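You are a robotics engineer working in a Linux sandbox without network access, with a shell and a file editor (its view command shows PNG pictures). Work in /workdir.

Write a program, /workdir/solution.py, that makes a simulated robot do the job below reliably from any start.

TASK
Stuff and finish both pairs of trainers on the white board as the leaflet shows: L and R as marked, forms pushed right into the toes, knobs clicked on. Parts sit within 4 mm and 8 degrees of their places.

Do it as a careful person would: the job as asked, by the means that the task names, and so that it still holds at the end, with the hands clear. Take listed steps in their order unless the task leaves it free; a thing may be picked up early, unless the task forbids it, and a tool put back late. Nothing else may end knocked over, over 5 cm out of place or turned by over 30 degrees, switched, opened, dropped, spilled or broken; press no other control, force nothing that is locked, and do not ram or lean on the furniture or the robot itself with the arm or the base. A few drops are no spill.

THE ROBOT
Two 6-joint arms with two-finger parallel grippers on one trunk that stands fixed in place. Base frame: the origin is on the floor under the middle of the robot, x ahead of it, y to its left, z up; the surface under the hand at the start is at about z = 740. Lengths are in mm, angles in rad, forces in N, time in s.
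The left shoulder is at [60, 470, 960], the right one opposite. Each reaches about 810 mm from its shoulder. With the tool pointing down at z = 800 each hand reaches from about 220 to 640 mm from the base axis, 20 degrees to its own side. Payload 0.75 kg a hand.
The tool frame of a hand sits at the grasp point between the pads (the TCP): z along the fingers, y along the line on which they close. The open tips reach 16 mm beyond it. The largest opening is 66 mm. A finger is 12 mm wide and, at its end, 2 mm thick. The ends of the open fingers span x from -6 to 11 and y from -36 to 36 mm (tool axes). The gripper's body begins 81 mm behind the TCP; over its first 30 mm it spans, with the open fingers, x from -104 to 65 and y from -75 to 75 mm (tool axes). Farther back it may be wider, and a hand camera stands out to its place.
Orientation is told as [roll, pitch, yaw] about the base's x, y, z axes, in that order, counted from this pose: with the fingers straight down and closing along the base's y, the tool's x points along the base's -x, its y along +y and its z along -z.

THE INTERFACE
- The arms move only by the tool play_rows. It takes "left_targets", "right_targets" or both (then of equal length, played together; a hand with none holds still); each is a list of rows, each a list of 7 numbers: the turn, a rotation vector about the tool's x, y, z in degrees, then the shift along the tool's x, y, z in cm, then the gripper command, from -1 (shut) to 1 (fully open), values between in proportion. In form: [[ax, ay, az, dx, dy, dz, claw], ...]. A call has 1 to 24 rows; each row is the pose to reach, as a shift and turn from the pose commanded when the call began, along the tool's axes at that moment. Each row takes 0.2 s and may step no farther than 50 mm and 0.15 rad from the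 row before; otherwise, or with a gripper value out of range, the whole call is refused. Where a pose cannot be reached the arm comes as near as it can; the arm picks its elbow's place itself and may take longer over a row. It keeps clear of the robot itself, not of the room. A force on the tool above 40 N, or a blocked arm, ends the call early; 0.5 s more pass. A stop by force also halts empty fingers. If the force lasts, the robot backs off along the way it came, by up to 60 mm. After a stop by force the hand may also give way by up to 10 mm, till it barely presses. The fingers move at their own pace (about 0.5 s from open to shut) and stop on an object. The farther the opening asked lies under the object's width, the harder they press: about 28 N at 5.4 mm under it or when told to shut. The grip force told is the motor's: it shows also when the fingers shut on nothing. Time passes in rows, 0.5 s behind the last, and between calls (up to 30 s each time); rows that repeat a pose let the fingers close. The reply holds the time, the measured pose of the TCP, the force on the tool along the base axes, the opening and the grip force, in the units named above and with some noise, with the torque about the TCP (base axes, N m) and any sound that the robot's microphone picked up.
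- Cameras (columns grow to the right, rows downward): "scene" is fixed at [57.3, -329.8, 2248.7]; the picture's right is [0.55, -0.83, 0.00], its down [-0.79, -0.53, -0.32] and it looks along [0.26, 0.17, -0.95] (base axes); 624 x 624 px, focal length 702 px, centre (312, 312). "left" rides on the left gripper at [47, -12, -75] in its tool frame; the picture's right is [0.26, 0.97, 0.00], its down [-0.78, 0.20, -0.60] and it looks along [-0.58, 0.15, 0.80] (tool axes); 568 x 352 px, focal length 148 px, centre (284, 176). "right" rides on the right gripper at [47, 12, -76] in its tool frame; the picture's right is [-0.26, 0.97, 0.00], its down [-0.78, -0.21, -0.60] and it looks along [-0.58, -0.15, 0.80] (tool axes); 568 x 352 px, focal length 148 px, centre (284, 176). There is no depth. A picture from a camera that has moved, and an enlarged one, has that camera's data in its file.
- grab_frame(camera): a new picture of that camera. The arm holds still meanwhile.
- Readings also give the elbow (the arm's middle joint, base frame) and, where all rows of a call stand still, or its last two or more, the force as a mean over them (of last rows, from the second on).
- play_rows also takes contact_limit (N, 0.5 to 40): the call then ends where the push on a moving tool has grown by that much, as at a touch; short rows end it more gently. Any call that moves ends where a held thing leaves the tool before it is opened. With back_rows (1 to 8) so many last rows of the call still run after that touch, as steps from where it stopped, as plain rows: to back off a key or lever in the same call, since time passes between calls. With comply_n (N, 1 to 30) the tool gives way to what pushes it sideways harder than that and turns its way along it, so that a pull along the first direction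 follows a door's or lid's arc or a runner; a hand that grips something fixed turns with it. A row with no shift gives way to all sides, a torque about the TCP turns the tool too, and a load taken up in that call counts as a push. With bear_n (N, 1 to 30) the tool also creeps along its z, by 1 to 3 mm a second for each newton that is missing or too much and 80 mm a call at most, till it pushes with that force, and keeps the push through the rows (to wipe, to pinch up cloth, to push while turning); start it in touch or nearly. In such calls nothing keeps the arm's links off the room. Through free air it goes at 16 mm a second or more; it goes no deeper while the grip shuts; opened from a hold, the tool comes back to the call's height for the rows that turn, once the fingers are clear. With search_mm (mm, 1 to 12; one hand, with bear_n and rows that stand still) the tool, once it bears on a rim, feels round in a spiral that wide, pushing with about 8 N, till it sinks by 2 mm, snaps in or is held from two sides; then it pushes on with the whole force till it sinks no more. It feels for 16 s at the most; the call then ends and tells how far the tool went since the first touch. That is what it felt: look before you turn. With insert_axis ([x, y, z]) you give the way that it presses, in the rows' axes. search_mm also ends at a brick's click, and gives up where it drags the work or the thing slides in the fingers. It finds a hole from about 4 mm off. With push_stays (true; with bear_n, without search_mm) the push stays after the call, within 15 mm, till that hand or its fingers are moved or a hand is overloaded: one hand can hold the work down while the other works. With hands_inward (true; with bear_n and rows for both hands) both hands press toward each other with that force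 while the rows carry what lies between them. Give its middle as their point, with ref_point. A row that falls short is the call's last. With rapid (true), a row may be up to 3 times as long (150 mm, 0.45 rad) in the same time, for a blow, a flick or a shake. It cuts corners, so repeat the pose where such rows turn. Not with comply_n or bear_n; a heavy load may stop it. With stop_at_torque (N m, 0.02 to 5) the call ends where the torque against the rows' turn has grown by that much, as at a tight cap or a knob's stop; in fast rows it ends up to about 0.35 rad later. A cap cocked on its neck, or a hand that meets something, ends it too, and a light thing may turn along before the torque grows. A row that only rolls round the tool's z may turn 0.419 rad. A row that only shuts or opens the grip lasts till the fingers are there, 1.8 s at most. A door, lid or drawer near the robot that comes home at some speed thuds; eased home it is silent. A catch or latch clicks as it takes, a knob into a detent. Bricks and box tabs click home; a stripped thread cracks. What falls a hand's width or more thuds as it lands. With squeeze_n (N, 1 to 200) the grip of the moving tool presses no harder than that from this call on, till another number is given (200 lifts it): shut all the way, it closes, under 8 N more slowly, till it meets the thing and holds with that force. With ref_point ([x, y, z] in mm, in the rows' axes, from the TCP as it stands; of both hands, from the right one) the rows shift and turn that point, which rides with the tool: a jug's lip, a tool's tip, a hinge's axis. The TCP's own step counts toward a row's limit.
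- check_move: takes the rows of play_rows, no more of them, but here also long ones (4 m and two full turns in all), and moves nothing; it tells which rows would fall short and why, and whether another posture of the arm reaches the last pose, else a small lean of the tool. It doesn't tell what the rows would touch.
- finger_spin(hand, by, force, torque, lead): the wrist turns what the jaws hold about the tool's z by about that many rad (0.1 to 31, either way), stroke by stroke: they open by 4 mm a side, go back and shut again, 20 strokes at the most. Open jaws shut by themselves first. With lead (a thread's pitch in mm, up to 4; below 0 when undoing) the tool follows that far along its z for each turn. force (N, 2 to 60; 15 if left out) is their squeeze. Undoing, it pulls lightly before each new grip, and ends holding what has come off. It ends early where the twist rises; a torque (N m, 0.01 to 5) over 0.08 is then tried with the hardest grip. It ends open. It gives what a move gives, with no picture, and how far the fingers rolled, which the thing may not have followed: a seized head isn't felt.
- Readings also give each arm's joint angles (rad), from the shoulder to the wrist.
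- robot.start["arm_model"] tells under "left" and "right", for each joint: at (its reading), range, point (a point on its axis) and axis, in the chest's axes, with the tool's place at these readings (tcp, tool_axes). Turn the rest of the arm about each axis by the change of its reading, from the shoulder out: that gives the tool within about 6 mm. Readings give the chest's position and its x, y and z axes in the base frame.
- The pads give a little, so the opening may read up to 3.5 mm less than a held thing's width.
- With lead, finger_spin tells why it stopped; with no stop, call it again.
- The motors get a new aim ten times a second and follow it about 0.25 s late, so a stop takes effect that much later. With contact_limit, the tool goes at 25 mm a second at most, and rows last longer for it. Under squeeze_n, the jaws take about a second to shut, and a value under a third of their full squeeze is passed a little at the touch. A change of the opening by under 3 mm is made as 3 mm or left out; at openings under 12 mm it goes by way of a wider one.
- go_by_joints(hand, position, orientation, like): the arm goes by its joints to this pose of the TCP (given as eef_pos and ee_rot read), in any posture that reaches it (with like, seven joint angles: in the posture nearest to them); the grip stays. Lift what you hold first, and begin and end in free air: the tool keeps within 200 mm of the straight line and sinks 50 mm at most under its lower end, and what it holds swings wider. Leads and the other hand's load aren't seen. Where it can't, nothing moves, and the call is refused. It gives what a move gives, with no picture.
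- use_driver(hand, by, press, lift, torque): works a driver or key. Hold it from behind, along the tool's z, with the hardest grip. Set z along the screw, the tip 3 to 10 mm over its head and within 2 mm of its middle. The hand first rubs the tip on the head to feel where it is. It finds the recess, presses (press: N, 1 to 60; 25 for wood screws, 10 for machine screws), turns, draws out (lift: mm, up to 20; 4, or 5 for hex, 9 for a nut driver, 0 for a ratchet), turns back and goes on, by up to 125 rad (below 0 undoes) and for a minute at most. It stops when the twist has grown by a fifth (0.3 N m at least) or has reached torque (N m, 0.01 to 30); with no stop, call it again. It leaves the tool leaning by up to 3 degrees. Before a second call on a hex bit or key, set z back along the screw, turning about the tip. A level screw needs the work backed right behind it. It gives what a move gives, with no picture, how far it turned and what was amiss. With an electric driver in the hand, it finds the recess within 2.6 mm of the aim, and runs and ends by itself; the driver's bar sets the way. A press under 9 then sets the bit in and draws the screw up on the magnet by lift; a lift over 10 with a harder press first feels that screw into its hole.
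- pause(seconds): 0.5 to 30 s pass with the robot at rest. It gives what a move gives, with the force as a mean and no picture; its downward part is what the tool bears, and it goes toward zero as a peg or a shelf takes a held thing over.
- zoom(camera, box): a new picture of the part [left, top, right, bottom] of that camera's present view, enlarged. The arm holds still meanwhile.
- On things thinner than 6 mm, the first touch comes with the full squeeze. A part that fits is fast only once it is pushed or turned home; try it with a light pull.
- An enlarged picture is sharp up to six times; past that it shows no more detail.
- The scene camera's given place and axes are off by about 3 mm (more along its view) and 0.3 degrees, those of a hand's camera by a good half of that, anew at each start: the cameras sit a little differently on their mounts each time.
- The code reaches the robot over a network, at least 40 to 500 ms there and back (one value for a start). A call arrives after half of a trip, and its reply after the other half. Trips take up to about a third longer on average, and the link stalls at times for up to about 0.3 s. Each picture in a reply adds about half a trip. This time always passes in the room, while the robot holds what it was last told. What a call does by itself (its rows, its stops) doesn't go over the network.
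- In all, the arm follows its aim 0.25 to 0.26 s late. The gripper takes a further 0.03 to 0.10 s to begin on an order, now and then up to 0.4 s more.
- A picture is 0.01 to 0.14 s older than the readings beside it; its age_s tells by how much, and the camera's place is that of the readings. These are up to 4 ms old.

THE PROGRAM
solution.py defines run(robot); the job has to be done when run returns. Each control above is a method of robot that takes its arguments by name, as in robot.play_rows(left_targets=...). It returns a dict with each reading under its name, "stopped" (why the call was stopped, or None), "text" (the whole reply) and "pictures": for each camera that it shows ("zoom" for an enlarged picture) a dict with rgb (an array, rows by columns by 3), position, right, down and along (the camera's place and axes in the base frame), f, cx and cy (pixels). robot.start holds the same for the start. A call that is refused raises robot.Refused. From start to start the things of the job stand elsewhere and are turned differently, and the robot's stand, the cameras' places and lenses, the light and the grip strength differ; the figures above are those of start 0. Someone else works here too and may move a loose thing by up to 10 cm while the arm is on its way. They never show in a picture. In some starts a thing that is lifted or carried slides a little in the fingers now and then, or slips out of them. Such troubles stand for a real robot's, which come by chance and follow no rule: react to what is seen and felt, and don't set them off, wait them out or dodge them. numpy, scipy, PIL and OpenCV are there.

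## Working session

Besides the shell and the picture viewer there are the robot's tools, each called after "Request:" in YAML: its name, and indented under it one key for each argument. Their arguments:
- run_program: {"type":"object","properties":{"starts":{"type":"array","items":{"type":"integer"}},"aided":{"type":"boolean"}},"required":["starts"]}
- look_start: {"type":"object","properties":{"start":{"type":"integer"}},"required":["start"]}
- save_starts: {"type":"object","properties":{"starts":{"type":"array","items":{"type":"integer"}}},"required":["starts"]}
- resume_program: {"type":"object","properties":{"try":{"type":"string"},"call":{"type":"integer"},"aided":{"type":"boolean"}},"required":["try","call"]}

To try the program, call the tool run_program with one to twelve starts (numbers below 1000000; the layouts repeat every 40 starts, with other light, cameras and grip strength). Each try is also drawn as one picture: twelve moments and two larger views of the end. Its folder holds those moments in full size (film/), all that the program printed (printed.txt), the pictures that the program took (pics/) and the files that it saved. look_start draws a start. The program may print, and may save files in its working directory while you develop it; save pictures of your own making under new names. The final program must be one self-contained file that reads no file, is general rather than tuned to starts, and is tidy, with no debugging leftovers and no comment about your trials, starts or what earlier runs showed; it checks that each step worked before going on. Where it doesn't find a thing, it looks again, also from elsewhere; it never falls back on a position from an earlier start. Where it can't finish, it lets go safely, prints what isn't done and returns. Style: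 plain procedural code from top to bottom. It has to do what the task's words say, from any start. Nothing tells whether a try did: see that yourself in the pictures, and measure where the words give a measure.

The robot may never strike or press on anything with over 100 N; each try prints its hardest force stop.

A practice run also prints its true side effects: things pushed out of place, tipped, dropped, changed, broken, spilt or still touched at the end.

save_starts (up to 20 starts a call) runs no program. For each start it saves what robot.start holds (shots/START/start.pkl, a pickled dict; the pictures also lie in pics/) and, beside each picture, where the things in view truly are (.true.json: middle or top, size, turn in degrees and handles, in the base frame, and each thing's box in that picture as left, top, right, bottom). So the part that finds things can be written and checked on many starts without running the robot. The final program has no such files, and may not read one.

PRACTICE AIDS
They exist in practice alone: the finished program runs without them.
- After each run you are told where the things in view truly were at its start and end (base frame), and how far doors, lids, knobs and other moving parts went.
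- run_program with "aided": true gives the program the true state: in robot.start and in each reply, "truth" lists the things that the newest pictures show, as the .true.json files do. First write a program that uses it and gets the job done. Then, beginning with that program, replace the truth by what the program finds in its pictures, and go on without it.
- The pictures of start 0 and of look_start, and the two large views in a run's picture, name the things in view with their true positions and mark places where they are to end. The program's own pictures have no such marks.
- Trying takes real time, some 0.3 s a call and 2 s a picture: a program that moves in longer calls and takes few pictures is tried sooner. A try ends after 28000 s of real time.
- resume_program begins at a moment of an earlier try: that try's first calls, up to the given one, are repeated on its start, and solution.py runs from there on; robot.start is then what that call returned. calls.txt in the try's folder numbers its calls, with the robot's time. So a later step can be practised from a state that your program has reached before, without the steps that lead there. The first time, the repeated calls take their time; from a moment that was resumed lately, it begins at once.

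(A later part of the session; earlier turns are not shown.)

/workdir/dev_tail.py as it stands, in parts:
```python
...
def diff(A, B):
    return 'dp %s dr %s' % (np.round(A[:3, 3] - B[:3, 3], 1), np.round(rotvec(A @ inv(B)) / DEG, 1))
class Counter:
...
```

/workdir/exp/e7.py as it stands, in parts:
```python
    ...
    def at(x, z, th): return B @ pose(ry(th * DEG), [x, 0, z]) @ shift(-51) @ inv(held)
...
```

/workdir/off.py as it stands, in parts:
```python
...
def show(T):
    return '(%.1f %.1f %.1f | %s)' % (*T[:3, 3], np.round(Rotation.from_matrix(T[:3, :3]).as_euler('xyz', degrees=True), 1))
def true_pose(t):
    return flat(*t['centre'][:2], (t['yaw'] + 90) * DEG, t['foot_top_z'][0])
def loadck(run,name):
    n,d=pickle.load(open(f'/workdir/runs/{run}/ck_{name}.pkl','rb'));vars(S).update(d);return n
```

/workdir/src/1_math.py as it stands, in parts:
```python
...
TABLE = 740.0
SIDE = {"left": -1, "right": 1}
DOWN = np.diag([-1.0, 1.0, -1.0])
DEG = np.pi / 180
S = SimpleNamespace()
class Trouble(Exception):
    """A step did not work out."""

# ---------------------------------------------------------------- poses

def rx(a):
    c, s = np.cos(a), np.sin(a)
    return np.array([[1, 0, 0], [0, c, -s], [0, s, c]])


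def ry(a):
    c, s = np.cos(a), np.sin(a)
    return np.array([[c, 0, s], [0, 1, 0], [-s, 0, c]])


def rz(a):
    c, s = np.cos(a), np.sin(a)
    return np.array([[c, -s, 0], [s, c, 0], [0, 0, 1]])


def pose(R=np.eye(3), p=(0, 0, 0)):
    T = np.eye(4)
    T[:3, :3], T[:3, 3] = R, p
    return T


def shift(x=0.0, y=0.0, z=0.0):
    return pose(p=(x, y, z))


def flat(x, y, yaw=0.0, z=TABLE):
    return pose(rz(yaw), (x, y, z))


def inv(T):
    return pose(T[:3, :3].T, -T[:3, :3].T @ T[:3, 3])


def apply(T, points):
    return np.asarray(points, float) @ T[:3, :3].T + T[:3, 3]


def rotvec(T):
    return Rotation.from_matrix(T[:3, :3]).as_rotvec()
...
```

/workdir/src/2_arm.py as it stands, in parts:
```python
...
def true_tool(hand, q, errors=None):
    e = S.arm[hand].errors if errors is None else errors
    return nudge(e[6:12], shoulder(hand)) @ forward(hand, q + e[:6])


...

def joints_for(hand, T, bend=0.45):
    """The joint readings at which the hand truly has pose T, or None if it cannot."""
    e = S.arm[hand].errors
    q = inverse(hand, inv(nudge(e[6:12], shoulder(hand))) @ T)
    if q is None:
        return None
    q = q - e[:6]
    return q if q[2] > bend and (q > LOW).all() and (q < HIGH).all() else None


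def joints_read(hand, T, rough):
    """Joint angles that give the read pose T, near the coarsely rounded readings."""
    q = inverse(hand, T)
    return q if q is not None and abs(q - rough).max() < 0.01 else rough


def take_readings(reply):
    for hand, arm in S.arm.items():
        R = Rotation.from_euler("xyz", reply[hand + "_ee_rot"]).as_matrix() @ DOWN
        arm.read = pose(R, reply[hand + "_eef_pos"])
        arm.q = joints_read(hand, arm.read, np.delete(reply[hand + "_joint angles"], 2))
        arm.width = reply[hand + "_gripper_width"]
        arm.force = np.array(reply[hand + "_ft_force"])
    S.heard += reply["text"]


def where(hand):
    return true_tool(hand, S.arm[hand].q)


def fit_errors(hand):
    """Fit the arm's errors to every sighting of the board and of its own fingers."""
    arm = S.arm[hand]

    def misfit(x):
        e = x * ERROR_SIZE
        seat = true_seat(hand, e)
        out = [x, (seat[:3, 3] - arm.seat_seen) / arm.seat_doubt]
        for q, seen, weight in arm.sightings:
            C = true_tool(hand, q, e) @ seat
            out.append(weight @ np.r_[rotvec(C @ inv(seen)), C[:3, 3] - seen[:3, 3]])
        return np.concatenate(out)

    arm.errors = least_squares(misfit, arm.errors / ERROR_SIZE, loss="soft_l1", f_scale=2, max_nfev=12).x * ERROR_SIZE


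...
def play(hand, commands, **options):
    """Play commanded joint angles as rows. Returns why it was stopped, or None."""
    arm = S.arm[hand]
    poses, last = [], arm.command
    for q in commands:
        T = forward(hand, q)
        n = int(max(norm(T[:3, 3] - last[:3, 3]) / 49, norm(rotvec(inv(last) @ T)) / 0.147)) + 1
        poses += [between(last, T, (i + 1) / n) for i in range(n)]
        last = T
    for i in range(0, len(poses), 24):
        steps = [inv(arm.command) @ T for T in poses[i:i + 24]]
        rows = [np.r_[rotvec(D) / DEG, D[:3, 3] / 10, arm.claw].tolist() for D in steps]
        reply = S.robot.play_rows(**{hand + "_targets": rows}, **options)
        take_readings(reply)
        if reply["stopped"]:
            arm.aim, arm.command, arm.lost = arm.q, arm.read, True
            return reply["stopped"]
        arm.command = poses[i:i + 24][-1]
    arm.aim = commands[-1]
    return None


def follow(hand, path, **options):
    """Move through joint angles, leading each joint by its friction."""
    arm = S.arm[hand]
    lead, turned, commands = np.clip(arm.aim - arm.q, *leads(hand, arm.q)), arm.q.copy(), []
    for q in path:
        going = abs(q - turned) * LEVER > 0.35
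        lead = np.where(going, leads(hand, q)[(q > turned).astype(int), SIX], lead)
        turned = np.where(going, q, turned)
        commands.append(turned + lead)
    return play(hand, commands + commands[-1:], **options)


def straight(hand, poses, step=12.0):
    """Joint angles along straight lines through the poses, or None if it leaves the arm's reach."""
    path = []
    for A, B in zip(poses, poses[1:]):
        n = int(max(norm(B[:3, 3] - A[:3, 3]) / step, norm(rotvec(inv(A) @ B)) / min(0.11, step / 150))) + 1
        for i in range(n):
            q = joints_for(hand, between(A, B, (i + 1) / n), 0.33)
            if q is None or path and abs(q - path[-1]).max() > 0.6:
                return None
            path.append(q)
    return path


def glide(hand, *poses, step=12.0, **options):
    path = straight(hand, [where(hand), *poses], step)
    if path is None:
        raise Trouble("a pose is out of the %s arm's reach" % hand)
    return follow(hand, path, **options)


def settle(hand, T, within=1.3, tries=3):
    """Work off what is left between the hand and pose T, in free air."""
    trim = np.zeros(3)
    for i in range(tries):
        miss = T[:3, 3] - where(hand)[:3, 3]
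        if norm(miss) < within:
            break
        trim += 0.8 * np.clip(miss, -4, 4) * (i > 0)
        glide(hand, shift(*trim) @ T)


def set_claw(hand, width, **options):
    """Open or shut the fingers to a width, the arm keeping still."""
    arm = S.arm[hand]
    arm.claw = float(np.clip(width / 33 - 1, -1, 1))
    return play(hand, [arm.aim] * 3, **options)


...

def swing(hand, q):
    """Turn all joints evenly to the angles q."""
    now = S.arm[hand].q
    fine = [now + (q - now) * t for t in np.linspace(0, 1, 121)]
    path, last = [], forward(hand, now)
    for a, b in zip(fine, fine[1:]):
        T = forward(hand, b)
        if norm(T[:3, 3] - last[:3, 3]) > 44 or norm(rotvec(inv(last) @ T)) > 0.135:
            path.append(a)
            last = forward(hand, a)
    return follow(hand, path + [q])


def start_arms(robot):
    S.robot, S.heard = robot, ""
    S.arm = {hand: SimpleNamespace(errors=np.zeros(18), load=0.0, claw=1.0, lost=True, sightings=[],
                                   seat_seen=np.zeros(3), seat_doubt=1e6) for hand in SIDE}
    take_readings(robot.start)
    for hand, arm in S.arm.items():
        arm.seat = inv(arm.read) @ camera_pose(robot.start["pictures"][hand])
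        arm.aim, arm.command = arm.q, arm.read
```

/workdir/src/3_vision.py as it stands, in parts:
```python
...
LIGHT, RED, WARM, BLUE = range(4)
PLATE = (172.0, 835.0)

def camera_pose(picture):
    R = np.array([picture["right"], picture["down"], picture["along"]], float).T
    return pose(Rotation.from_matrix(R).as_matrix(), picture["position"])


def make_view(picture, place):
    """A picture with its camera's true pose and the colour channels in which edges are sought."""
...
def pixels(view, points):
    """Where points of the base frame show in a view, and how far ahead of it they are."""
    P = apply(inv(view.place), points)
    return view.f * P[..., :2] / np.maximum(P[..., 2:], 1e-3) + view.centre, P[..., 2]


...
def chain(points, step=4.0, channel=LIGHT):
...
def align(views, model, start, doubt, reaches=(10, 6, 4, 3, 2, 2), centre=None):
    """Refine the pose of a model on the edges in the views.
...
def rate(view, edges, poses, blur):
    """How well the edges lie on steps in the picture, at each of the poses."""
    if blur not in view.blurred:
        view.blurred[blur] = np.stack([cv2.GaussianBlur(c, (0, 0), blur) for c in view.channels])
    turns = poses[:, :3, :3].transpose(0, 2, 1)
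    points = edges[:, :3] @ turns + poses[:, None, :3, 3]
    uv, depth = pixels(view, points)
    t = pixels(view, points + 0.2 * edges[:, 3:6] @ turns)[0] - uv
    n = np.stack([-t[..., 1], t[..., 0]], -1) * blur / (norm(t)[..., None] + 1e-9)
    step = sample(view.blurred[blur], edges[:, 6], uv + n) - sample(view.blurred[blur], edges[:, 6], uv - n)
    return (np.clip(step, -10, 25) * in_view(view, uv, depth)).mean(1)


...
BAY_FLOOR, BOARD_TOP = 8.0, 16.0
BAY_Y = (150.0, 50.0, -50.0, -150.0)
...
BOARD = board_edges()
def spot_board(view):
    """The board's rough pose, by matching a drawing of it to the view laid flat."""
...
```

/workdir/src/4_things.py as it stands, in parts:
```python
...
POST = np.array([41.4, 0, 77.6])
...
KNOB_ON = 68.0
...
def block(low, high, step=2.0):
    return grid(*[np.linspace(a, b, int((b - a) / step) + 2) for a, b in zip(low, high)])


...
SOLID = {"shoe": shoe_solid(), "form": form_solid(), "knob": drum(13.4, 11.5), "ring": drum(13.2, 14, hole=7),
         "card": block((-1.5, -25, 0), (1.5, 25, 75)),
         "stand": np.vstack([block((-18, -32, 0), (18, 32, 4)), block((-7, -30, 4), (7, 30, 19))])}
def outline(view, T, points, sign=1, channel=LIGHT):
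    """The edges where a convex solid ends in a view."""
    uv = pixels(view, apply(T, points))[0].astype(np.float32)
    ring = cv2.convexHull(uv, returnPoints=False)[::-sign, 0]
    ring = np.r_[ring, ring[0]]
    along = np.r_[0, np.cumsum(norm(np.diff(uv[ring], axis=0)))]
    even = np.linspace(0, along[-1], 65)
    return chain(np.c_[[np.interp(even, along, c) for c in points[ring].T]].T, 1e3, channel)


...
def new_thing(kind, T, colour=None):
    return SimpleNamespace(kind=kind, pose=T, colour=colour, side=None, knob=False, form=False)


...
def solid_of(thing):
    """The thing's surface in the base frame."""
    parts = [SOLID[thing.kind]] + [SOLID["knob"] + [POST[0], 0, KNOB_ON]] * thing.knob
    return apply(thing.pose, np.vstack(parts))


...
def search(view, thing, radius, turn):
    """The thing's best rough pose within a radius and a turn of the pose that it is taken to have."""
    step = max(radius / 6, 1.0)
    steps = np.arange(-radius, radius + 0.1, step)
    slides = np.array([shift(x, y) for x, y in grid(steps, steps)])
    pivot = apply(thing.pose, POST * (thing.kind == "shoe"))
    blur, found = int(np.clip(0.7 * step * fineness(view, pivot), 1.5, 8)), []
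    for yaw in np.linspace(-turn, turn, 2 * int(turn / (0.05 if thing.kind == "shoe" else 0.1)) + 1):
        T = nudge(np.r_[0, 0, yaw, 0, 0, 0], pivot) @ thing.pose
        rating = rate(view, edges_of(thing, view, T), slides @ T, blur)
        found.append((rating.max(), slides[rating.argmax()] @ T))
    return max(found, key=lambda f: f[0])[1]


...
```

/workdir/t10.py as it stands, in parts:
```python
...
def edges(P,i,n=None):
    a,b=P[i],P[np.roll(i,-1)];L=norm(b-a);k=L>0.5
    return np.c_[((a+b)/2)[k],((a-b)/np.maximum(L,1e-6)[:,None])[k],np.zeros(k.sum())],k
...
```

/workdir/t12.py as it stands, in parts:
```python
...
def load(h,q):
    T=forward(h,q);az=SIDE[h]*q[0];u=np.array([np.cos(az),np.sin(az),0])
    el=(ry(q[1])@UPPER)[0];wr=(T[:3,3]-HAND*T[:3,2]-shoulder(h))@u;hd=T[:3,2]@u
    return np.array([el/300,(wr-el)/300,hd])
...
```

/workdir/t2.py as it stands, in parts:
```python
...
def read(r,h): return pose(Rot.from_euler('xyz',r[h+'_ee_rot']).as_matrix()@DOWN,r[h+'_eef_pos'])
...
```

```bash
cd /workdir && cp -r src bak/src_0 && python3 - <<'E'
p='src/1_math.py'; s=open(p).read()
s=s[:s.index("# ---------------------------------------------------------------- poses")]+'''# ---------------------------------------------------------------- poses
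# Most of these also take stacks of angles or poses.

def plane_turn(a, i, j):
    R = np.zeros(np.shape(a) + (3, 3)) + np.eye(3)
    R[..., i, i] = R[..., j, j] = np.cos(a)
    R[..., j, i], R[..., i, j] = np.sin(a), -np.sin(a)
    return R


def rx(a):
    return plane_turn(a, 1, 2)


def ry(a):
    return plane_turn(a, 2, 0)


def rz(a):
    return plane_turn(a, 0, 1)


def pose(R=np.eye(3), p=(0, 0, 0)):
    T = np.zeros(np.broadcast_shapes(R.shape[:-2], np.shape(p)[:-1]) + (4, 4))
    T[..., :3, :3], T[..., :3, 3], T[..., 3, 3] = R, p, 1
    return T


def shift(x=0.0, y=0.0, z=0.0):
    return pose(p=np.stack(np.broadcast_arrays(x, y, z), -1))


def flat(x, y, yaw=0.0, z=TABLE):
    return shift(x, y, z) @ pose(rz(yaw))


def inv(T):
    return np.linalg.inv(T)


def apply(T, points):
    return np.asarray(points, float) @ T[:3, :3].T + T[:3, 3]


def apply_each(poses, points):
    return points @ poses[..., :3, :3].swapaxes(-1, -2) + poses[..., None, :3, 3]


def rotvec(T):
    return Rotation.from_matrix(T[..., :3, :3]).as_rotvec()


def nudge(d, centre=np.zeros(3)):
    """The motion that turns by d[:3] about centre and then shifts by d[3:]."""
    R = Rotation.from_rotvec(d[:3]).as_matrix()
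    return pose(R, centre + d[3:] - R @ centre)


def between(A, B, t):
    R = A[:3, :3] @ Rotation.from_rotvec(t * rotvec(inv(A) @ B)).as_matrix()
    return pose(R, A[:3, 3] + t * (B[:3, 3] - A[:3, 3]))


def norm(v):
    return np.linalg.norm(v, axis=-1)


def apart(A, B):
    return norm(A[..., :3, 3] - B[..., :3, 3])


def grid(*axes):
    return np.stack(np.meshgrid(*axes, indexing="ij"), -1).reshape(-1, len(axes))


def resample(rows, along, marks):
    return np.column_stack([np.interp(marks, along, column) for column in rows.T])


def wrap(a):
    return (a + np.pi) % (2 * np.pi) - np.pi


def heading(T):
    return np.arctan2(T[..., 1, 0], T[..., 0, 0])


def tool(p, toward=0.0, lean=0.0, roll=0.0):
    """The hand at p, its fingers leaning from straight down toward an azimuth."""
    return pose(rz(toward) @ ry(-lean) @ rz(roll) @ DOWN, p)


# ---------------------------------------------------------------- arm model

UPPER, FOREARM, HAND = np.array([60.0, 0, 300]), 300.0, 199.8
TIP = shift(2, 0, 16)
LOW = np.array([-3.0, -1.75, 0.32, -2.9, 0.12, -2.97])
HIGH = np.array([3.0, 1.19, 3.0, 2.9, 2.12, 2.97])


def shoulder(hand):
    return np.array([60.0, -470.0 * SIDE[hand], 960.0])


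def bearing(hand, p):
    return np.arctan2(*(np.asarray(p) - shoulder(hand))[1::-1])


def elbow(hand, q):
    return shoulder(hand) + rz(SIDE[hand] * q[0]) @ ry(q[1]) @ UPPER


def forward(hand, q):
    s, q = SIDE[hand], np.moveaxis(q, -1, 0)
    A = rz(s * q[0]) @ ry(q[1])
    B = A @ ry(q[2])
    R = B @ rz(s * q[3]) @ ry(q[4]) @ rz(s * q[5])
    return pose(R, shoulder(hand) + A @ UPPER + FOREARM * B[..., 2] + HAND * R[..., 2])


def wrist(hand, T):
    """Where the wrist is for a tool pose, from the shoulder."""
    return T[..., :3, 3] - HAND * T[..., :3, 2] - shoulder(hand)


def inverse(hand, T):
    """The elbow-up joint angles for a tool pose; the arm is straight where the pose is too far."""
    s, upper, crook = SIDE[hand], norm(UPPER), np.arctan2(UPPER[0], UPPER[2])
    x, y, z = np.moveaxis(wrist(hand, T), -1, 0)
    c = np.clip((x * x + y * y + z * z - upper ** 2 - FOREARM ** 2) / (2 * upper * FOREARM), -1, 1)
    azimuth, bend = np.arctan2(y, x), np.arccos(c)
    rise = np.arctan2(np.hypot(x, y), z) - np.arctan2(FOREARM * np.sin(bend), upper + FOREARM * c)
    M = ry(-rise - bend) @ rz(-azimuth) @ T[..., :3, :3]
    return np.stack([s * azimuth, rise - crook, bend + crook, s * np.arctan2(M[..., 1, 2], M[..., 0, 2]),
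                     np.arccos(np.clip(M[..., 2, 2], -1, 1)), s * np.arctan2(M[..., 2, 1], -M[..., 2, 0])], -1)


def allowed(q):
    return ((q > LOW) & (q < HIGH)).all(-1)
'''
open(p,'w').write(s)

p='src/2_arm.py'; s=open(p).read()
a=s.index("def joints_for"); b=s.index("def take_readings")
s=s[:a]+'''def joints_for(hand, T):
    """The joint readings at which the hand truly has pose T."""
    e = S.arm[hand].errors
    return inverse(hand, inv(nudge(e[6:12], shoulder(hand))) @ T) - e[:6]


'''+s[b:]
s=s.replace('''        arm.q = joints_read(hand, arm.read, np.delete(reply[hand + "_joint angles"], 2))
''','''        rounded, exact = np.delete(reply[hand + "_joint angles"], 2), inverse(hand, arm.read)
        arm.q = exact if abs(exact - rounded).max() < 0.01 else rounded
''').replace('''        arm.force = np.array(reply[hand + "_ft_force"])
''','')
s=s.replace('''        out = [x, (seat[:3, 3] - arm.seat_seen) / arm.seat_doubt]
''','''        out = [x]
''').replace("to every sighting of the board and of its own fingers.","to every sighting of the board.")
s=s.replace('''lost=True, sightings=[],
                                   seat_seen=np.zeros(3), seat_doubt=1e6) for hand in SIDE}''','''lost=True, sightings=[])
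             for hand in SIDE}''')
s=s.replace('''        if reply["stopped"]:
            arm.aim, arm.command, arm.lost = arm.q, arm.read, True
            return reply["stopped"]
''','''        if reply["stopped"] or "out of reach" in reply["text"]:
            arm.aim, arm.command, arm.lost = arm.q, arm.read, True
            raise Trouble("the %s arm was stopped: %s" % (hand, reply["stopped"] or "out of reach"))
''').replace('''    arm.aim = commands[-1]
    return None
''','''    arm.aim = commands[-1]
''').replace("as rows. Returns why it was stopped, or None.","as rows.")
s=s.replace("    return play(hand, commands + commands[-1:], **options)","    play(hand, commands + commands[-1:], **options)")
s=s.replace("n = int(max(norm(T[:3, 3] - last[:3, 3]) / 49,","n = int(max(apart(T, last) / 49,")
a=s.index("def straight"); b=s.index("def settle")
s=s[:a]+'''def glide(hand, *poses, step=12.0):
    """Move the hand along straight lines through the poses."""
    line = [where(hand)]
    for B in poses:
        A = line[-1]
        n = int(max(apart(A, B) / step, norm(rotvec(inv(A) @ B)) / min(0.11, step / 150))) + 1
        line += [between(A, B, (i + 1) / n) for i in range(n)]
    path = joints_for(hand, np.array(line))
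    if not allowed(path[1:]).all() or abs(np.diff(path, axis=0)).max() > 0.6:
        raise Trouble("a pose is out of the %s arm's reach" % hand)
    follow(hand, path[1:])


'''+s[b:]
s=s.replace("    return play(hand, [arm.aim] * 3, **options)","    play(hand, [arm.aim] * 3, **options)")
a=s.index("def swing"); b=s.index("def start_arms")
s=s[:a]+s[b:]
open(p,'w').write(s)

p='src/3_vision.py'; s=open(p).read()
s=s.replace('''    turns = poses[:, :3, :3].transpose(0, 2, 1)
    points = edges[:, :3] @ turns + poses[:, None, :3, 3]
    uv, depth = pixels(view, points)
    t = pixels(view, points + 0.2 * edges[:, 3:6] @ turns)[0] - uv
''','''    uv, depth = pixels(view, apply_each(poses, edges[:, :3]))
    t = pixels(view, apply_each(poses, edges[:, :3] + 0.2 * edges[:, 3:6]))[0] - uv
''')
s=s.replace("PLATE = (172.0, 835.0)","PLATE = (176.0, 841.0)")
open(p,'w').write(s)
p='src/4_things.py'; s=open(p).read()
s=s.replace('''    even = np.linspace(0, along[-1], 65)
    return chain(np.c_[[np.interp(even, along, c) for c in points[ring].T]].T, 1e3, channel)''','''    return chain(resample(points[ring], along, np.linspace(0, along[-1], 65)), 1e3, channel)''')
s=s.replace("np.array([shift(x, y) for x, y in grid(steps, steps)])","shift(*grid(steps, steps).T)")
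open(p,'w').write(s)
E
rm src/6_ready.py
cat > src/5_room.py <<'E'


# ---------------------------------------------------------------- keeping clear
# The room is a map of heights. Widened by each radius, it tells how far a point is from everything.

CELL, MAP_CORNER, MAP_SHAPE = 2.5, np.array([-100.0, -900.0]), (440, 720)
RADII = np.array([0, 2.5, 5, 7.5, 10, 15, 20], np.float32)
SLOT, SLOT_TOP, PEG_TOP = 119.0, 31.0, 36.0
PEGS = {"black": (-110.0, 100.0), "orange": (-110.0, -100.0)}


def shell(low, high, step=10.0):
    points = block(low, high, step)
    return points[((points == low) | (points == high)).any(1)]


def hand_shape(hand, opening):
    """Points on the fingers, their rail, the two cameras and the wrist, in the tool frame."""
    fingers = [(x, side * (opening / 2 + y), 16 - s) for s in range(0, 90, 6) for side in (-1, 1)
               for x in np.linspace(max(-3 - 0.47 * s, -28), min(7 + 0.38 * s, 33), 2 + s // 12)
               for y in (0, min(2 + 0.45 * s, 32))]
    y = 12 * SIDE[hand]
    return np.vstack([fingers, shell((-25, -80, -99), (28, 80, -73)), shell((-112, -25, -138), (-55, 25, -95)),
                      shell((38, y - 12, -95), (65, y + 12, -70)), shell((-35, -35, -220), (22, 35, -99), 14)])


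def bare_room():
    """The heights of the table, the board, the leaflet, the benches beside and the robot's stand."""
    cells = MAP_CORNER + CELL * grid(*map(np.arange, MAP_SHAPE))
    x, y = (apply(inv(S.board), np.c_[cells, np.zeros(len(cells))])[:, :2]).T
    from_base = np.hypot(cells[:, 0] - 60, abs(cells[:, 1]) - 470)
    layers = [BOARD_TOP * ((abs(x) < 129) & (abs(y) < 203)), SLOT_TOP * ((abs(x - SLOT) < 8) & (abs(y) < 31)),
              PEG_TOP * (np.hypot(x - PEGS["black"][0], abs(y) - PEGS["black"][1]) < 5),
              np.clip(2.1 * (x - 135), 0, 290) * (abs(y) < 320), 100 * (abs(y) > 680), 600 * (x > 400),
              (PLATE[1] - TABLE) * (cells[:, 0] < PLATE[0]), 120 * (from_base < 110), 230 * (from_base < 70)]
    return TABLE + np.max(layers, axis=0).reshape(MAP_SHAPE).astype(np.float32)


def cells_of(points):
    i = np.clip(((points[..., :2] - MAP_CORNER) / CELL + 0.5).astype(int), 0, np.array(MAP_SHAPE) - 1)
    return i[..., 0], i[..., 1]


def room_without(*left_out, floor=0.0):
    """The widened height maps with all things but some, and nothing lower than floor over the table."""
    heights = np.maximum(S.room, np.float32(TABLE + floor))
    for thing in S.things:
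        if all(thing is not other for other in left_out):
            points = solid_of(thing)
            np.maximum.at(heights, cells_of(points), points[:, 2].astype(np.float32))
    discs = [cv2.getStructuringElement(cv2.MORPH_ELLIPSE, (int(2 * r / CELL) + 1,) * 2) for r in RADII]
    return np.stack([cv2.dilate(heights, disc) for disc in discs], -1)


def clearance(room, poses, points, lift=0.0):
    """How far the points stay from everything at each pose, up to the largest radius."""
    placed = apply_each(poses, points).astype(np.float32)
    over = (placed[..., 2] + np.float32(lift))[..., None] - room[cells_of(placed)]
    return np.minimum(over, RADII).max(-1).min(-1)


def hand_clearance(room, hand, poses, opening):
    """The hand's clearance; the fingertips may come right down to what they reach for."""
    points = hand_shape(hand, opening)
    return clearance(room, poses, points, np.clip(0.2 * (points[:, 2] + 24), 0, 8))


# ---------------------------------------------------------------- routes through free air

def raised_path(hand, start, end, rise, turn):
    """Up by rise, across and down. With a turn the hand keeps its tilt, else the wrist's joints turn evenly."""
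    u = np.linspace(-0.25, 1.25, 73)
    t, up = np.clip(u, 0, 1), np.clip(3 - 4 * abs(u - 0.5), 0, 1)
    even = start + t[:, None] * (end - start)
    poses = forward(hand, even)
    w = wrist(hand, poses)
    longest = max(norm(w).max(), 590)
    w[:, 2] += rise * up
    w *= np.minimum(1, longest / norm(w))[:, None]
    R = poses[:, :3, :3]
    if turn is not None:
        R = rz(turn * t) @ R[0]
        R = Rotation.from_rotvec(t[:, None] * rotvec(poses[-1] @ pose(R[-1].T))).as_matrix() @ R
    path = inverse(hand, pose(R, shoulder(hand) + w + HAND * R[..., 2]))
    return path if turn is not None else np.c_[path[:, :3], even[:, 3:]]


def route(hand, start, end, room, opening, cargo=None, level=False):
    """The lowest clear way between two postures as rows of joint angles, slower near things; or None."""
    turns = [None]
    if level:
        short = heading(forward(hand, end) @ inv(forward(hand, start)))
        turns = [short, short - 2 * np.pi * np.sign(short)]
    for rise in (0, 25, 55, 90, 130, 190):
        for turn in turns:
            path = raised_path(hand, start, end, rise, turn)
            if not allowed(path).all() and allowed(start) or abs(np.diff(path, axis=0)).max() > 0.45:
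                continue
            poses = true_tool(hand, path)
            gaps = hand_clearance(room, hand, poses, opening)
            if cargo is not None:
                gaps = np.minimum(gaps, clearance(room, poses, cargo))
            if gaps[12:-12].min() < 10 or gaps[:12].min() < min(gaps[0], 10) - 3 or gaps[-12:].min() < min(gaps[-1], 10) - 3:
                continue
            pace = np.max([apart(poses[1:], poses[:-1]) / np.clip(2.2 * gaps[1:], 16, 44),
                           norm(rotvec(inv(poses[:-1]) @ poses[1:])) / 0.13, abs(np.diff(path, axis=0)).max(1) / 0.25], 0)
            along = np.r_[0, np.cumsum(pace + 1e-6)]
            return resample(path, along, np.linspace(0, along[-1], int(along[-1]) + 2)[1:])
    return None
E
cat > src/6_plan.py <<'E'


# ---------------------------------------------------------------- grips
# A grip is the hand's pose in the frame of the thing.

HOVER = 55.0


def pinch(x, z, toward, lean):
    """Fingers closing level about an upright axis at x, with their lowest corner at height z."""
    s = np.sin(lean)
    return flat(x, 0, toward, z) @ shift(10 * s, 0, 5 * abs(s)) @ tool((0, 0, 0), 0.0, lean) @ inv(TIP)


def grips_of(thing):
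    """The ways to hold a thing, what each costs, the opening to come with and the widths that it may read."""
    if thing.kind == "form":
        lean, roll = grid((40, 47, 54), (0, 180)).T
        poses = tool((6.5, 0, 8), 0.0, lean * DEG, roll * DEG) @ inv(TIP)
        toward, tilt = grid((0, 180), (0, 20)).T
        return SimpleNamespace(poses=np.r_[poses, pinch(4, 4, toward * DEG, tilt * DEG)], opening=66, widths=(49, 59),
                               costs=np.r_[(lean - 40) / 14 + roll / 180, 0.2 + 0 * tilt], finishing=len(poses))
    if thing.kind == "card":
        face, lean, skew = grid((0, 180), (25, 35, 45, 55, 63), (0, -9, 9, -18, 18)).T * DEG
        poses = pose(rz(face) @ ry(-lean) @ rx(skew) @ DOWN, (0, 0, 68)) @ shift(-2, 0, 25 * abs(np.sin(skew)) - 11)
        return SimpleNamespace(poses=poses, opening=66, widths=(43, 52), costs=(lean - 0.7) ** 2 + 15 * skew ** 2, finishing=None)
    toward, lean = grid(np.arange(0, 360, 15), (-35, -20, 0, 12, 24, 35, 45, 54)).T * DEG
    costs = 2 * (lean - 0.2) ** 2
    if thing.kind != "shoe":
        return SimpleNamespace(poses=pinch(0, 1.5, toward, lean), opening=40, widths=(22.5, 28.5), costs=costs, finishing=None)
    if thing.knob:
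        return SimpleNamespace(poses=pinch(POST[0], KNOB_ON + 1.5, toward, lean), opening=38, widths=(22.5, 28.5), costs=costs, finishing=None)
    return SimpleNamespace(poses=pinch(POST[0], 64 + 4 * abs(np.sin(toward)), toward, lean), opening=33,
                           widths=(16, 23), costs=costs, finishing=None)


# ---------------------------------------------------------------- places
# A place is the path of a thing's poses from free air to where it is let go, and what using it costs.

def place(path, cost=0.0):
    return SimpleNamespace(path=np.array(path), cost=cost)


def from_over(T, cost=0.0, height=HOVER):
    return place([shift(z=height) @ T, T], cost)


def bay_pose(bay):
    return S.board @ flat(3.3, BAY_Y[bay], 0.0, BAY_FLOOR)


def form_places(shoe):
    """Nose down into the collar, then forward under the tongue; rolled if the arm needs that to reach."""
    x, z, pitch = np.array([(-68, 125, 45), (-68, 92, 45), (-58, 78, 45), (-45, 72, 40), (-35, 70, 35), (-15, 70, 35)]).T
    return [place(shoe.pose @ shift(x, -14 * roll, z + 12 * abs(roll)) @ pose(rx(roll) @ ry(pitch * DEG)), 8 * abs(roll))
            for roll in np.array([0, -7, 7, -14, 14, -20, 20]) * DEG]


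def round_places(T, height):
    return [from_over(T @ flat(0, 0, yaw, 0), height=height) for yaw in np.arange(24) * np.pi / 12]


def card_places():
    """Into the slot; where the arm falls short of that, tipped so that one corner goes in first."""
    places = []
    for face, tip, back in grid((0, 180), (0, -7, 7, -14, 14), (0, 4)) * DEG:
        corner = 25 * np.sign(tip)
        depth = 8 if tip or back else 14
        T = S.board @ shift(SLOT, -0.98 * corner, SLOT_TOP - depth) @ pose(rx(tip) @ ry(-back)) @ shift(y=corner)
        places.append(from_over(T @ pose(rz(face)), 6 * abs(tip) + 15 * back, depth + 16))
    return places


def resting_places(thing, room, goal):
    """Free places where a thing can be set down to be taken anew, none of them its goal."""
    if thing.kind == "card":
        return []
    turns = np.arange(0, 360, 30) if thing.kind in ("shoe", "form") else [0]
    spots = [(*spot, 0) for spot in grid(np.arange(-210, 125, 30 if len(turns) == 1 else 55), np.arange(-550, 551, 50), turns)]
    if thing.kind == "shoe":
        spots += list(grid([3.3], BAY_Y, (0, 180), [BAY_FLOOR]))
        spots += list(grid((-35, 0, 35), BAY_Y, (60, 90, 120, -60, -90, -120), [BOARD_TOP]))
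    x, y, yaw, z = np.array(spots).T
    on_board = flat(x, y, yaw * DEG, z)
    poses, points = S.board @ on_board, SOLID[thing.kind][::11]
    footprint = apply_each(on_board, points)
    free = room[cells_of(apply_each(poses, points))][..., 4].max(1) < TABLE + 1 + BOARD_TOP * (z > 0)
    free &= (footprint[..., 0].min(1) > -232) & (abs(footprint[..., 1]).max(1) < 590)
    free &= (apart(poses, goal) > 20) | (abs(wrap(heading(poses) - heading(goal))) > 0.5)
    return [from_over(T, apart(T, thing.pose) / 600 + 0.5 * (T[2, 3] > TABLE + 12)) for T in poses[free]]


# ---------------------------------------------------------------- planning

REGRIP = 3.0


def strain(hand, paths):
    """What it costs an arm to follow paths (along the first axis): more near its limits, endless beyond them."""
    q = joints_for(hand, paths)
    slack = np.minimum(q - LOW - [0, 0, 0.06, 0, 0.1, 0], HIGH - q - 0.04).min(0)
    cost = np.sum([1, 1, 3, 1, 2, 1] * np.clip(1 - slack / [0.1, 0.1, 0.4, 0.2, 0.25, 0.2], 0, 1) ** 2, -1)
    return np.where((slack > 0).all(-1) & (np.ptp(q, axis=0) < 1.2).all(-1), cost, np.inf)


def crowding(gap):
    return np.where(gap < 2.4, np.inf, np.clip(10 - gap, 0, 10) ** 2 / 20)


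def cheapest_legs(costs, ends):
    """The cheapest way from place 0 to a place with a finite end cost, as its cost and up to four (from, to, hold)."""
    to_go, steps = ends, []
    for _ in range(4):
        onward = costs + to_go[:, None]
        through = costs + onward.min(0) + REGRIP
        hold, better = through.argmin(1), through.min(1) < to_go
        steps.append((better, hold, onward.argmin(0)[hold]))
        to_go = np.minimum(to_go, through.min(1))
    legs, here = [], 0
    for better, hold, to in steps[::-1]:
        if better[here]:
            legs.append((here, to[here], hold[here]))
            here = to[here]
    return to_go[0], legs


def plan(thing, goals, host=None):
    """The first leg of the best way to get a thing to one of its goals, or None.

    A hold is a hand with a grip. The host is the thing that it goes into, which the fingers may come close to.
    """
    grips, room = grips_of(thing), room_without(thing)
    inner_room = room if host is None else room_without(thing, host)
    hands = np.repeat(list(SIDE), len(grips.costs))
    held, cargo = np.tile(grips.poses, (2, 1, 1)), SOLID[thing.kind][::7]
    places, costs, checked = [], [], set()

    def add(more):
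        for spot in more:
            paths = spot.path[:, None] @ grips.poses
            places.append(spot)
            costs.append(np.concatenate([strain(hand, paths) + (grips.costs + spot.cost) / 2 for hand in SIDE]))

    def check(i):
        checked.add(i)
        for hand in SIDE:
            k = np.flatnonzero(np.isfinite(costs[i]) & (hands == hand))
            gaps = hand_clearance(inner_room if 0 < i <= len(goals) else room, hand, places[i].path[1:, None] @ held[k], grips.opening)
            costs[i][k] += crowding(gaps.min(0))

    def way(a, b, k):
        ends = [joints_for(hands[k], places[i].path[0] @ held[k]) for i in (a, b)]
        return route(hands[k], *ends, room, grips.widths[1], apply(inv(held[k]), cargo), thing.kind == "shoe")

    def best():
        for _ in range(300):
            ends = np.array([spot.cost / 2 if 0 < i <= len(goals) else np.inf for i, spot in enumerate(places)])
            cost, legs = cheapest_legs(np.array(costs), ends)
            fresh = {i for leg in legs for i in leg[:2]} - checked
            for i in fresh:
                check(i)
            if not fresh:
                blocked = [leg for leg in legs if way(*leg) is None]
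                if not blocked:
                    return cost, legs
                costs[blocked[0][1]][blocked[0][2]] = np.inf
        return np.inf, []

    add([from_over(thing.pose), *goals])
    for cost in costs[1:]:
        cost.reshape(2, -1)[:, grips.finishing or len(grips.costs):] = np.inf
    cost, legs = best()
    if cost > 2 * REGRIP:
        add(resting_places(thing, room, goals[0].path[-1]))
        cost, legs = best()
    if not legs:
        return None
    _, to, k = legs[0]
    return SimpleNamespace(thing=thing, cost=cost, hand=str(hands[k]), grip=held[k], grips=grips, path=places[to].path,
                           last=len(legs) == 1, legs=[(str(hands[k]), k % len(grips.costs), places[b].path[-1]) for a, b, k in legs])
E
python3 - <<'E'
import json,glob,collections
for s in range(20):
    T={}
    for f in glob.glob(f'/workdir/shots/{s}/pics/*.true.json'):
        for t in json.load(open(f))['things']: T[(t['name'],tuple(t.get('centre',t.get('top',[0]))))]=t
    print(s,dict(collections.Counter(k[0].split()[-1] for k in T)))
E
```

```text
0 {'trainer': 4, 'form': 4, 'ring': 2, 'card': 1, 'knob': 4, 'tongue': 1}
1 {'trainer': 4, 'form': 4, 'ring': 2, 'card': 1, 'knob': 4, 'stand': 1}
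2 {'trainer': 4, 'form': 4, 'ring': 2, 'card': 1, 'knob': 4, 'tongue': 1}
3 {'trainer': 4, 'form': 4, 'ring': 2, 'card': 1, 'knob': 4, 'tongue': 1}
4 {'trainer': 4, 'form': 4, 'ring': 2, 'card': 1, 'knob': 4, 'stand': 1}
5 {'trainer': 4, 'form': 4, 'ring': 2, 'card': 1, 'knob': 4, 'stand': 1}
6 {'trainer': 4, 'form': 4, 'ring': 2, 'card': 1, 'knob': 4, 'stand': 1}
7 {'trainer': 4, 'form': 4, 'ring': 2, 'card': 1, 'knob': 4, 'tongue': 1}
8 {'trainer': 4, 'form': 4, 'ring': 2, 'card': 1, 'knob': 4, 'tongue': 1}
9 {'trainer': 4, 'form': 4, 'ring': 2, 'card': 1, 'knob': 4, 'tongue': 1}
10 {'trainer': 4, 'form': 4, 'ring': 2, 'card': 1, 'knob': 4, 'tongue': 1}
11 {'trainer': 4, 'form': 4, 'ring': 2, 'card': 1, 'knob': 4, 'tongue': 1}
12 {'trainer': 4, 'form': 4, 'ring': 2, 'card': 1, 'knob': 4, 'stand': 1}
13 {'trainer': 4, 'form': 4, 'ring': 2, 'card': 1, 'knob': 4, 'stand': 1}
14 {'trainer': 4, 'form': 4, 'ring': 2, 'card': 1, 'knob': 4, 'stand': 1}
15 {'trainer': 4, 'form': 4, 'ring': 2, 'card': 1, 'knob': 4, 'stand': 1}
16 {'trainer': 4, 'form': 4, 'ring': 2, 'card': 1, 'knob': 4, 'stand': 1}
17 {'trainer': 4, 'form': 4, 'ring': 2, 'card': 1, 'knob': 4, 'stand': 1}
18 {'trainer': 4, 'form': 4, 'ring': 2, 'card': 1, 'knob': 4, 'tongue': 1}
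19 {'trainer': 4, 'form': 4, 'ring': 2, 'card': 1, 'knob': 4, 'tongue': 1}
```

```bash
cd /workdir && python3 - <<'E'
p='src/2_arm.py'; s=open(p).read()
open(p,'w').write(s)
p='src/6_plan.py'; s=open(p).read()
s+='''

# Paths of the shut fingertips in a shoe: x, z and forward lean in degrees.
# A stroke presses on the form and drags it; the push goes in behind it and lifts the tongue as it follows.
STROKES = (((-62, 100, -3), (-66, 60, -3), (-66, 41, -3), (-33, 41, 10), (-37, 60, 10)),
           ((-58, 100, 8), (-59, 60, 8), (-59, 41, 8), (-33, 41, 19), (-37, 60, 19)))
PUSH = ((-46, 100, 14), (-43, 60, 10), (-42, 23, 10), (-33, 22.3, 20), (-24.5, 22.3, 22), (-21, 27.5, 26), (-17, 33, 30),
        (-12.5, 38.6, 34), (-7.3, 44, 38), (-2, 44, 38), (-35, 48, 22))


def finger_path(shoe, steps, aside, yaw):
    """The hand's poses for a path of the fingertips, leaning aside and turned about the collar."""
    x, z, lean = np.array(steps, float).T
    turned = shift(x - 12, 0, 56) @ pose(rz(yaw) @ rx(aside)) @ shift(12, 0, (z - 56) / np.cos(aside))
    return shoe.pose @ turned @ tool((0, 0, 0), 0.0, lean * DEG, np.pi) @ inv(TIP)


def plan_fingers(shoe, choices):
    """The hand and its poses that best follow one of the paths in a shoe."""
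    ways = grid(range(len(choices)), np.arange(-24, 25, 6) * DEG, np.arange(-21, 22, 7) * DEG)
    paths = np.stack([finger_path(shoe, choices[int(i)], aside, yaw) for i, aside, yaw in ways], 1)
    room, found = room_without(shoe), []
    for hand in SIDE:
        costs = strain(hand, paths) + ways[:, 0] + 20 * ways[:, 1] ** 2 + 15 * ways[:, 2] ** 2
        k = np.flatnonzero(np.isfinite(costs))
        costs[k] += crowding(hand_clearance(room, hand, paths[:, k], 0).min(0))
        found.append((costs.min(), hand, paths[:, costs.argmin()], ways[costs.argmin()] / [1, DEG, DEG]))
    return min(found, key=lambda f: f[0])
'''
open(p,'w').write(s)
E
cat > t22.py <<'E'
"cache layouts"
exec(open('/workdir/off.py').read())
out={}
for s in range(20):
    p=pickle.load(open(f'/workdir/shots/{s}/start.pkl','rb'))['pictures']['scene']
    v=make_view(p,camera_pose(p)); B=spot_board(v)
    B=align([v], lambda *_: BOARD, B, [0.001, 0.001, 0.05, 8, 8, .1], (4, 3, 2, 2)).pose
    T={}
    for f in glob.glob(f'/workdir/shots/{s}/pics/*.true.json'):
        for t in json.load(open(f))['things']: T[(t['name'],tuple(t.get('centre',t.get('top',[0]))))]=t
    Bx=round((B[0,3]-437)/50)*50+437
    out[s]=(flat(Bx,B[1,3],0.),list(T.values())); print(s,show(B))
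pickle.dump(out,open('/workdir/w/layouts.pkl','wb'))
E
python3 t22.py
cat > t23.py <<'E'
"offline dry run of the planner"
exec(open('/workdir/off.py').read())
import time
L=pickle.load(open('/workdir/w/layouts.pkl','rb'))
def setup(s):
    S.board,T=L[s]; S.arm={h:SimpleNamespace(errors=np.zeros(18)) for h in SIDE}; S.things=[]; S.room=bare_room()
    for t in T:
        k={'trainer':'shoe'}.get(t['name'].split()[-1],t['name'].split()[-1])
        if k in('tongue','stand'): continue
        th=new_thing(k,true_pose(t),'orange' if 'orange' in t['name'] else 'black' if 'black' in t['name'] else None)
        S.things.append(th)
        if k=='card': S.things.append(new_thing('stand',shift(z=-5)@th.pose))
    sh=sorted([t for t in S.things if t.kind=='shoe'],key=lambda t:-t.pose[1,3])
    for t,side in zip(sh,'RLLR'): t.side=side
def of(kind,colour=None,side=None): return [t for t in S.things if t.kind==kind and colour in(None,t.colour) and side in(None,t.side)]
def rel(T): 
    D=inv(S.board)@T; return '%d,%d,%d@%d'%(D[0,3],D[1,3],D[2,3],heading(D)/DEG)
def go(tag,things,goals,host=None):
    t=time.time(); ps=[p for p in (plan(th,goals,host) for th in things) if p]
    if not ps: out.append(tag+':FAIL'); th=things[0]; th.pose=goals[0].path[-1]; return th
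    p=min(ps,key=lambda p:p.cost); p.thing.pose=p.legs[-1][2]
    gi=[i for i,g in enumerate(goals) if np.allclose(g.path[-1],p.legs[-1][2])][0]
    out.append('%s:%.1f %s'%(tag,p.cost,'>'.join(h[0]+str(k)+('(%s)'%rel(T) if VERB and i<len(p.legs)-1 else '') for i,(h,k,T) in enumerate(p.legs)))+(' g%d'%gi if tag[0] in'fc' else '')+(' %.0fs'%(time.time()-t) if time.time()-t>4 else ''))
    return p.thing
VERB='-v' in sys.argv
if __name__=='__main__':
  for s in [int(a) for a in sys.argv[1:] if a!='-v']:
    setup(s); out=[]; t0=time.time()
    shoes=[of('shoe',c,d)[0] for c,d in(('black','L'),('black','R'),('orange','L'),('orange','R'))]
    for i,sh in enumerate(shoes): go('s%d'%i,[sh],[from_over(bay_pose(i))])
    out.append('\n  ')
    for i,sh in enumerate(shoes):
        th=go('f%d'%i,of('form'),form_places(sh),sh); S.things=[t for t in S.things if t is not th]
        a=plan_fingers(sh,STROKES); b=plan_fingers(sh,[PUSH]); out.append('[%.1f%s%s %.1f%s%s]'%(a[0],a[1][0],a[3].round().astype(int),b[0],b[1][0],b[3][1:].round().astype(int)))
    out.append('\n  ')
    for i,sh in enumerate(shoes):
        th=go('k%d'%i,of('knob'),round_places(sh.pose@shift(POST[0],0,KNOB_ON),30),sh); S.things=[t for t in S.things if t is not th]; sh.knob=True
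    for c in PEGS: go('r'+c[0],of('ring',c),round_places(S.board@shift(*PEGS[c],16.5),40))
    go('c',of('card'),card_places())
    print(s,S.board[:2,3].round(),'%.0fs'%(time.time()-t0),' | '.join(out),flush=True)
E
export OMP_NUM_THREADS=1; python3 t23.py 0 -v
```

```text
0 (492.1 -27.7 740.0 | [ 0.  -0.   0.1])
1 (435.9 -37.3 740.0 | [ 0.   0.  -0.1])
2 (484.1 68.3 740.0 | [0. 0. 0.])
3 (584.6 -30.5 740.0 | [0.  0.  0.2])
4 (482.4 18.0 739.9 | [0.1 0.1 0.1])
5 (537.8 66.4 740.0 | [-0.   0.1  0.3])
6 (582.8 15.5 740.0 | [-0.  0.  0.])
7 (396.3 76.9 740.0 | [-0.   0.  -0.1])
8 (475.4 16.4 740.0 | [-0.   0.  -0.1])
9 (486.9 -86.1 740.0 | [0.  0.  0.1])
10 (483.3 119.1 740.0 | [ 0.  -0.  -0.1])
11 (438.5 -40.5 740.0 | [-0.  -0.   0.3])
12 (582.3 65.3 740.0 | [0.1 0.  0.2])
13 (539.9 115.1 740.0 | [-0.  -0.  -0.1])
14 (589.4 22.9 740.0 | [ 0.  -0.  -0.2])
15 (543.9 69.4 740.0 | [ 0.  -0.  -0.3])
16 (588.9 11.7 740.0 | [-0.  0. -0.])
17 (535.1 65.7 740.0 | [ 0.1  0.  -0. ])
18 (584.2 -41.6 740.0 | [-0.   0.   0.1])
19 (485.3 114.9 740.0 | [-0.1  0.   0. ])
0 [487. -28.] 6s s0:7.1 r59(-35,50,16@-90)>l4 | s1:3.1 l172 | s2:3.8 l166 | s3:3.0 r35 | 
   | f0:3.0 l0 g0 | [0.0l[0 0 0] 0.0l[0 0]] | f1:4.5 l2 g0 | [0.2l[ 0 -6  0] 0.0l[0 0]] | f2:3.0 r0 g0 | [0.0r[0 0 0] 0.0r[0 0]] | f3:3.0 r0 g0 | [0.0r[0 0 0] 0.2r[ 0 -7]] | 
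   | k0:3.0 l27 | k1:3.1 l148 | k2:4.0 l158 | k3:4.3 r99 | rb:5.2 l126 | ro:FAIL | c:3.4 r12 g0
```

```bash
cd /workdir && export OMP_NUM_THREADS=1; python3 - <<'E'
exec(open('/workdir/off.py').read())
L=pickle.load(open('/workdir/w/layouts.pkl','rb')); loadck('007_start7','cal'); print(S.board[:2,3]); L[7]=(flat(437,S.board[1,3],0.),L[7][1]); pickle.dump(L,open('/workdir/w/layouts.pkl','wb'))
__name__='x'; exec(open('/workdir/t23.py').read())
setup(0)
shoes=[of('shoe',c,d)[0] for c,d in(('black','L'),('black','R'),('orange','L'),('orange','R'))]
for i,sh in enumerate(shoes): sh.pose=bay_pose(i); sh.knob=True
S.things=[t for t in S.things if t.kind not in('form','knob')]
r=of('ring','orange')[0]; room=room_without(r); g=grips_of(r)
for op in (40,33):
  T=S.board@shift(*PEGS['orange'],16.5)
  P=T@g.poses
  print(np.round(hand_clearance(room,'right',P,op).reshape(24,8).T).astype(int))
print(np.round(np.clip(strain('right',P[None]),0,9).reshape(24,8).T).astype(int))
E
```

```text
[479.57  76.57]
[[-51 -58 -66 -58 -61 -56 -56 -61 -63 -66 -48 -28   0 -28 -52 -66 -66 -61 -49 -48 -61 -61 -66 -66]
 [-45 -55 -59 -47 -47 -36 -42 -47 -55 -59 -52 -33 -29 -33 -52 -59 -55 -47 -42 -36 -47 -47 -59 -55]
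 [-36 -47 -47 -42 -38 -35 -31 -40 -38 -47 -42 -47 -36 -47 -42 -47 -36 -38 -28 -35 -38 -42 -47 -47]
 [-32 -37 -44 -51 -39 -41 -33 -28 -34 -31 -46 -51 -39 -51 -46 -37 -34 -30 -34 -43 -41 -51 -44 -42]
 [-27 -35 -52 -59 -42 -47 -41 -33 -43 -43 -59 -56 -45 -56 -59 -43 -43 -36 -41 -46 -42 -56 -52 -35]
 [  0 -39 -46 -64 -62 -55 -47 -44 -55 -55 -64 -56 -51 -56 -64 -55 -55 -45 -47 -55 -62 -64 -46 -32]
 [ -2 -27 -53 -69 -67 -66 -52 -51 -63 -63 -69 -60 -56 -60 -69 -63 -63 -51 -52 -63 -67 -69 -53 -27]
 [-22 -22 -44 -74 -73 -72 -57 -58 -72 -72 -74 -65 -60 -65 -74 -71 -72 -58 -57 -72 -73 -74 -44   0]]
[[-51 -54 -63 -41 -61 -56 -58 -61 -63 -66 -40 -22   0 -22 -40 -66 -63 -61 -58 -48 -61 -41 -66 -54]
 [-45 -47 -55 -42 -47 -36 -42 -47 -55 -55 -40 -27 -23 -27 -40 -55 -55 -47 -42 -38 -47 -42 -55 -47]
 [-33 -42 -42 -42 -31 -34 -29 -37 -31 -42 -36 -42 -30 -42 -36 -42 -31 -37 -29 -34 -34 -36 -42 -42]
 [-26 -30 -39 -51 -46 -40 -34 -25 -27 -30 -51 -46 -38 -46 -51 -30 -28 -25 -33 -40 -46 -46 -39 -30]
 [-20 -25 -39 -56 -56 -46 -43 -37 -43 -27 -56 -47 -45 -47 -56 -27 -43 -37 -40 -46 -52 -56 -39 -25]
 [  0 -20 -38 -62 -62 -55 -52 -45 -55 -42 -62 -52 -51 -52 -62 -42 -55 -45 -52 -55 -62 -62 -38 -20]
 [ -2 -14 -34 -67 -67 -63 -63 -52 -63 -63 -67 -58 -56 -58 -67 -63 -63 -52 -63 -63 -67 -67 -34   0]
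 [-22 -22 -44 -73 -73 -72 -71 -59 -72 -55 -73 -59 -60 -59 -73 -55 -71 -59 -71 -71 -73 -73 -38   5]]
[[0 0 1 9 1 0 0 0 0 0 0 0 0 0 2 9 9 0 0 0 0 0 0 0]
 [0 0 0 0 0 0 0 0 0 0 0 0 0 0 0 9 0 0 0 0 0 0 0 0]
 [0 0 0 0 0 0 0 0 0 0 0 0 0 0 0 9 1 0 0 0 0 0 0 0]
 [0 0 0 0 0 0 0 0 0 0 0 0 0 0 0 9 9 0 0 0 0 0 0 0]
 [0 0 1 2 1 0 0 0 0 0 0 0 0 0 1 9 9 0 0 0 0 0 0 0]
 [0 0 2 9 9 0 0 0 0 0 0 0 0 0 1 9 9 0 0 0 0 0 0 0]
 [0 0 0 9 0 0 0 0 0 0 0 0 1 9 9 9 9 9 9 0 0 0 0 0]
 [0 0 1 9 9 0 0 0 0 0 0 1 9 9 9 9 9 9 9 9 0 0 0 0]]
```

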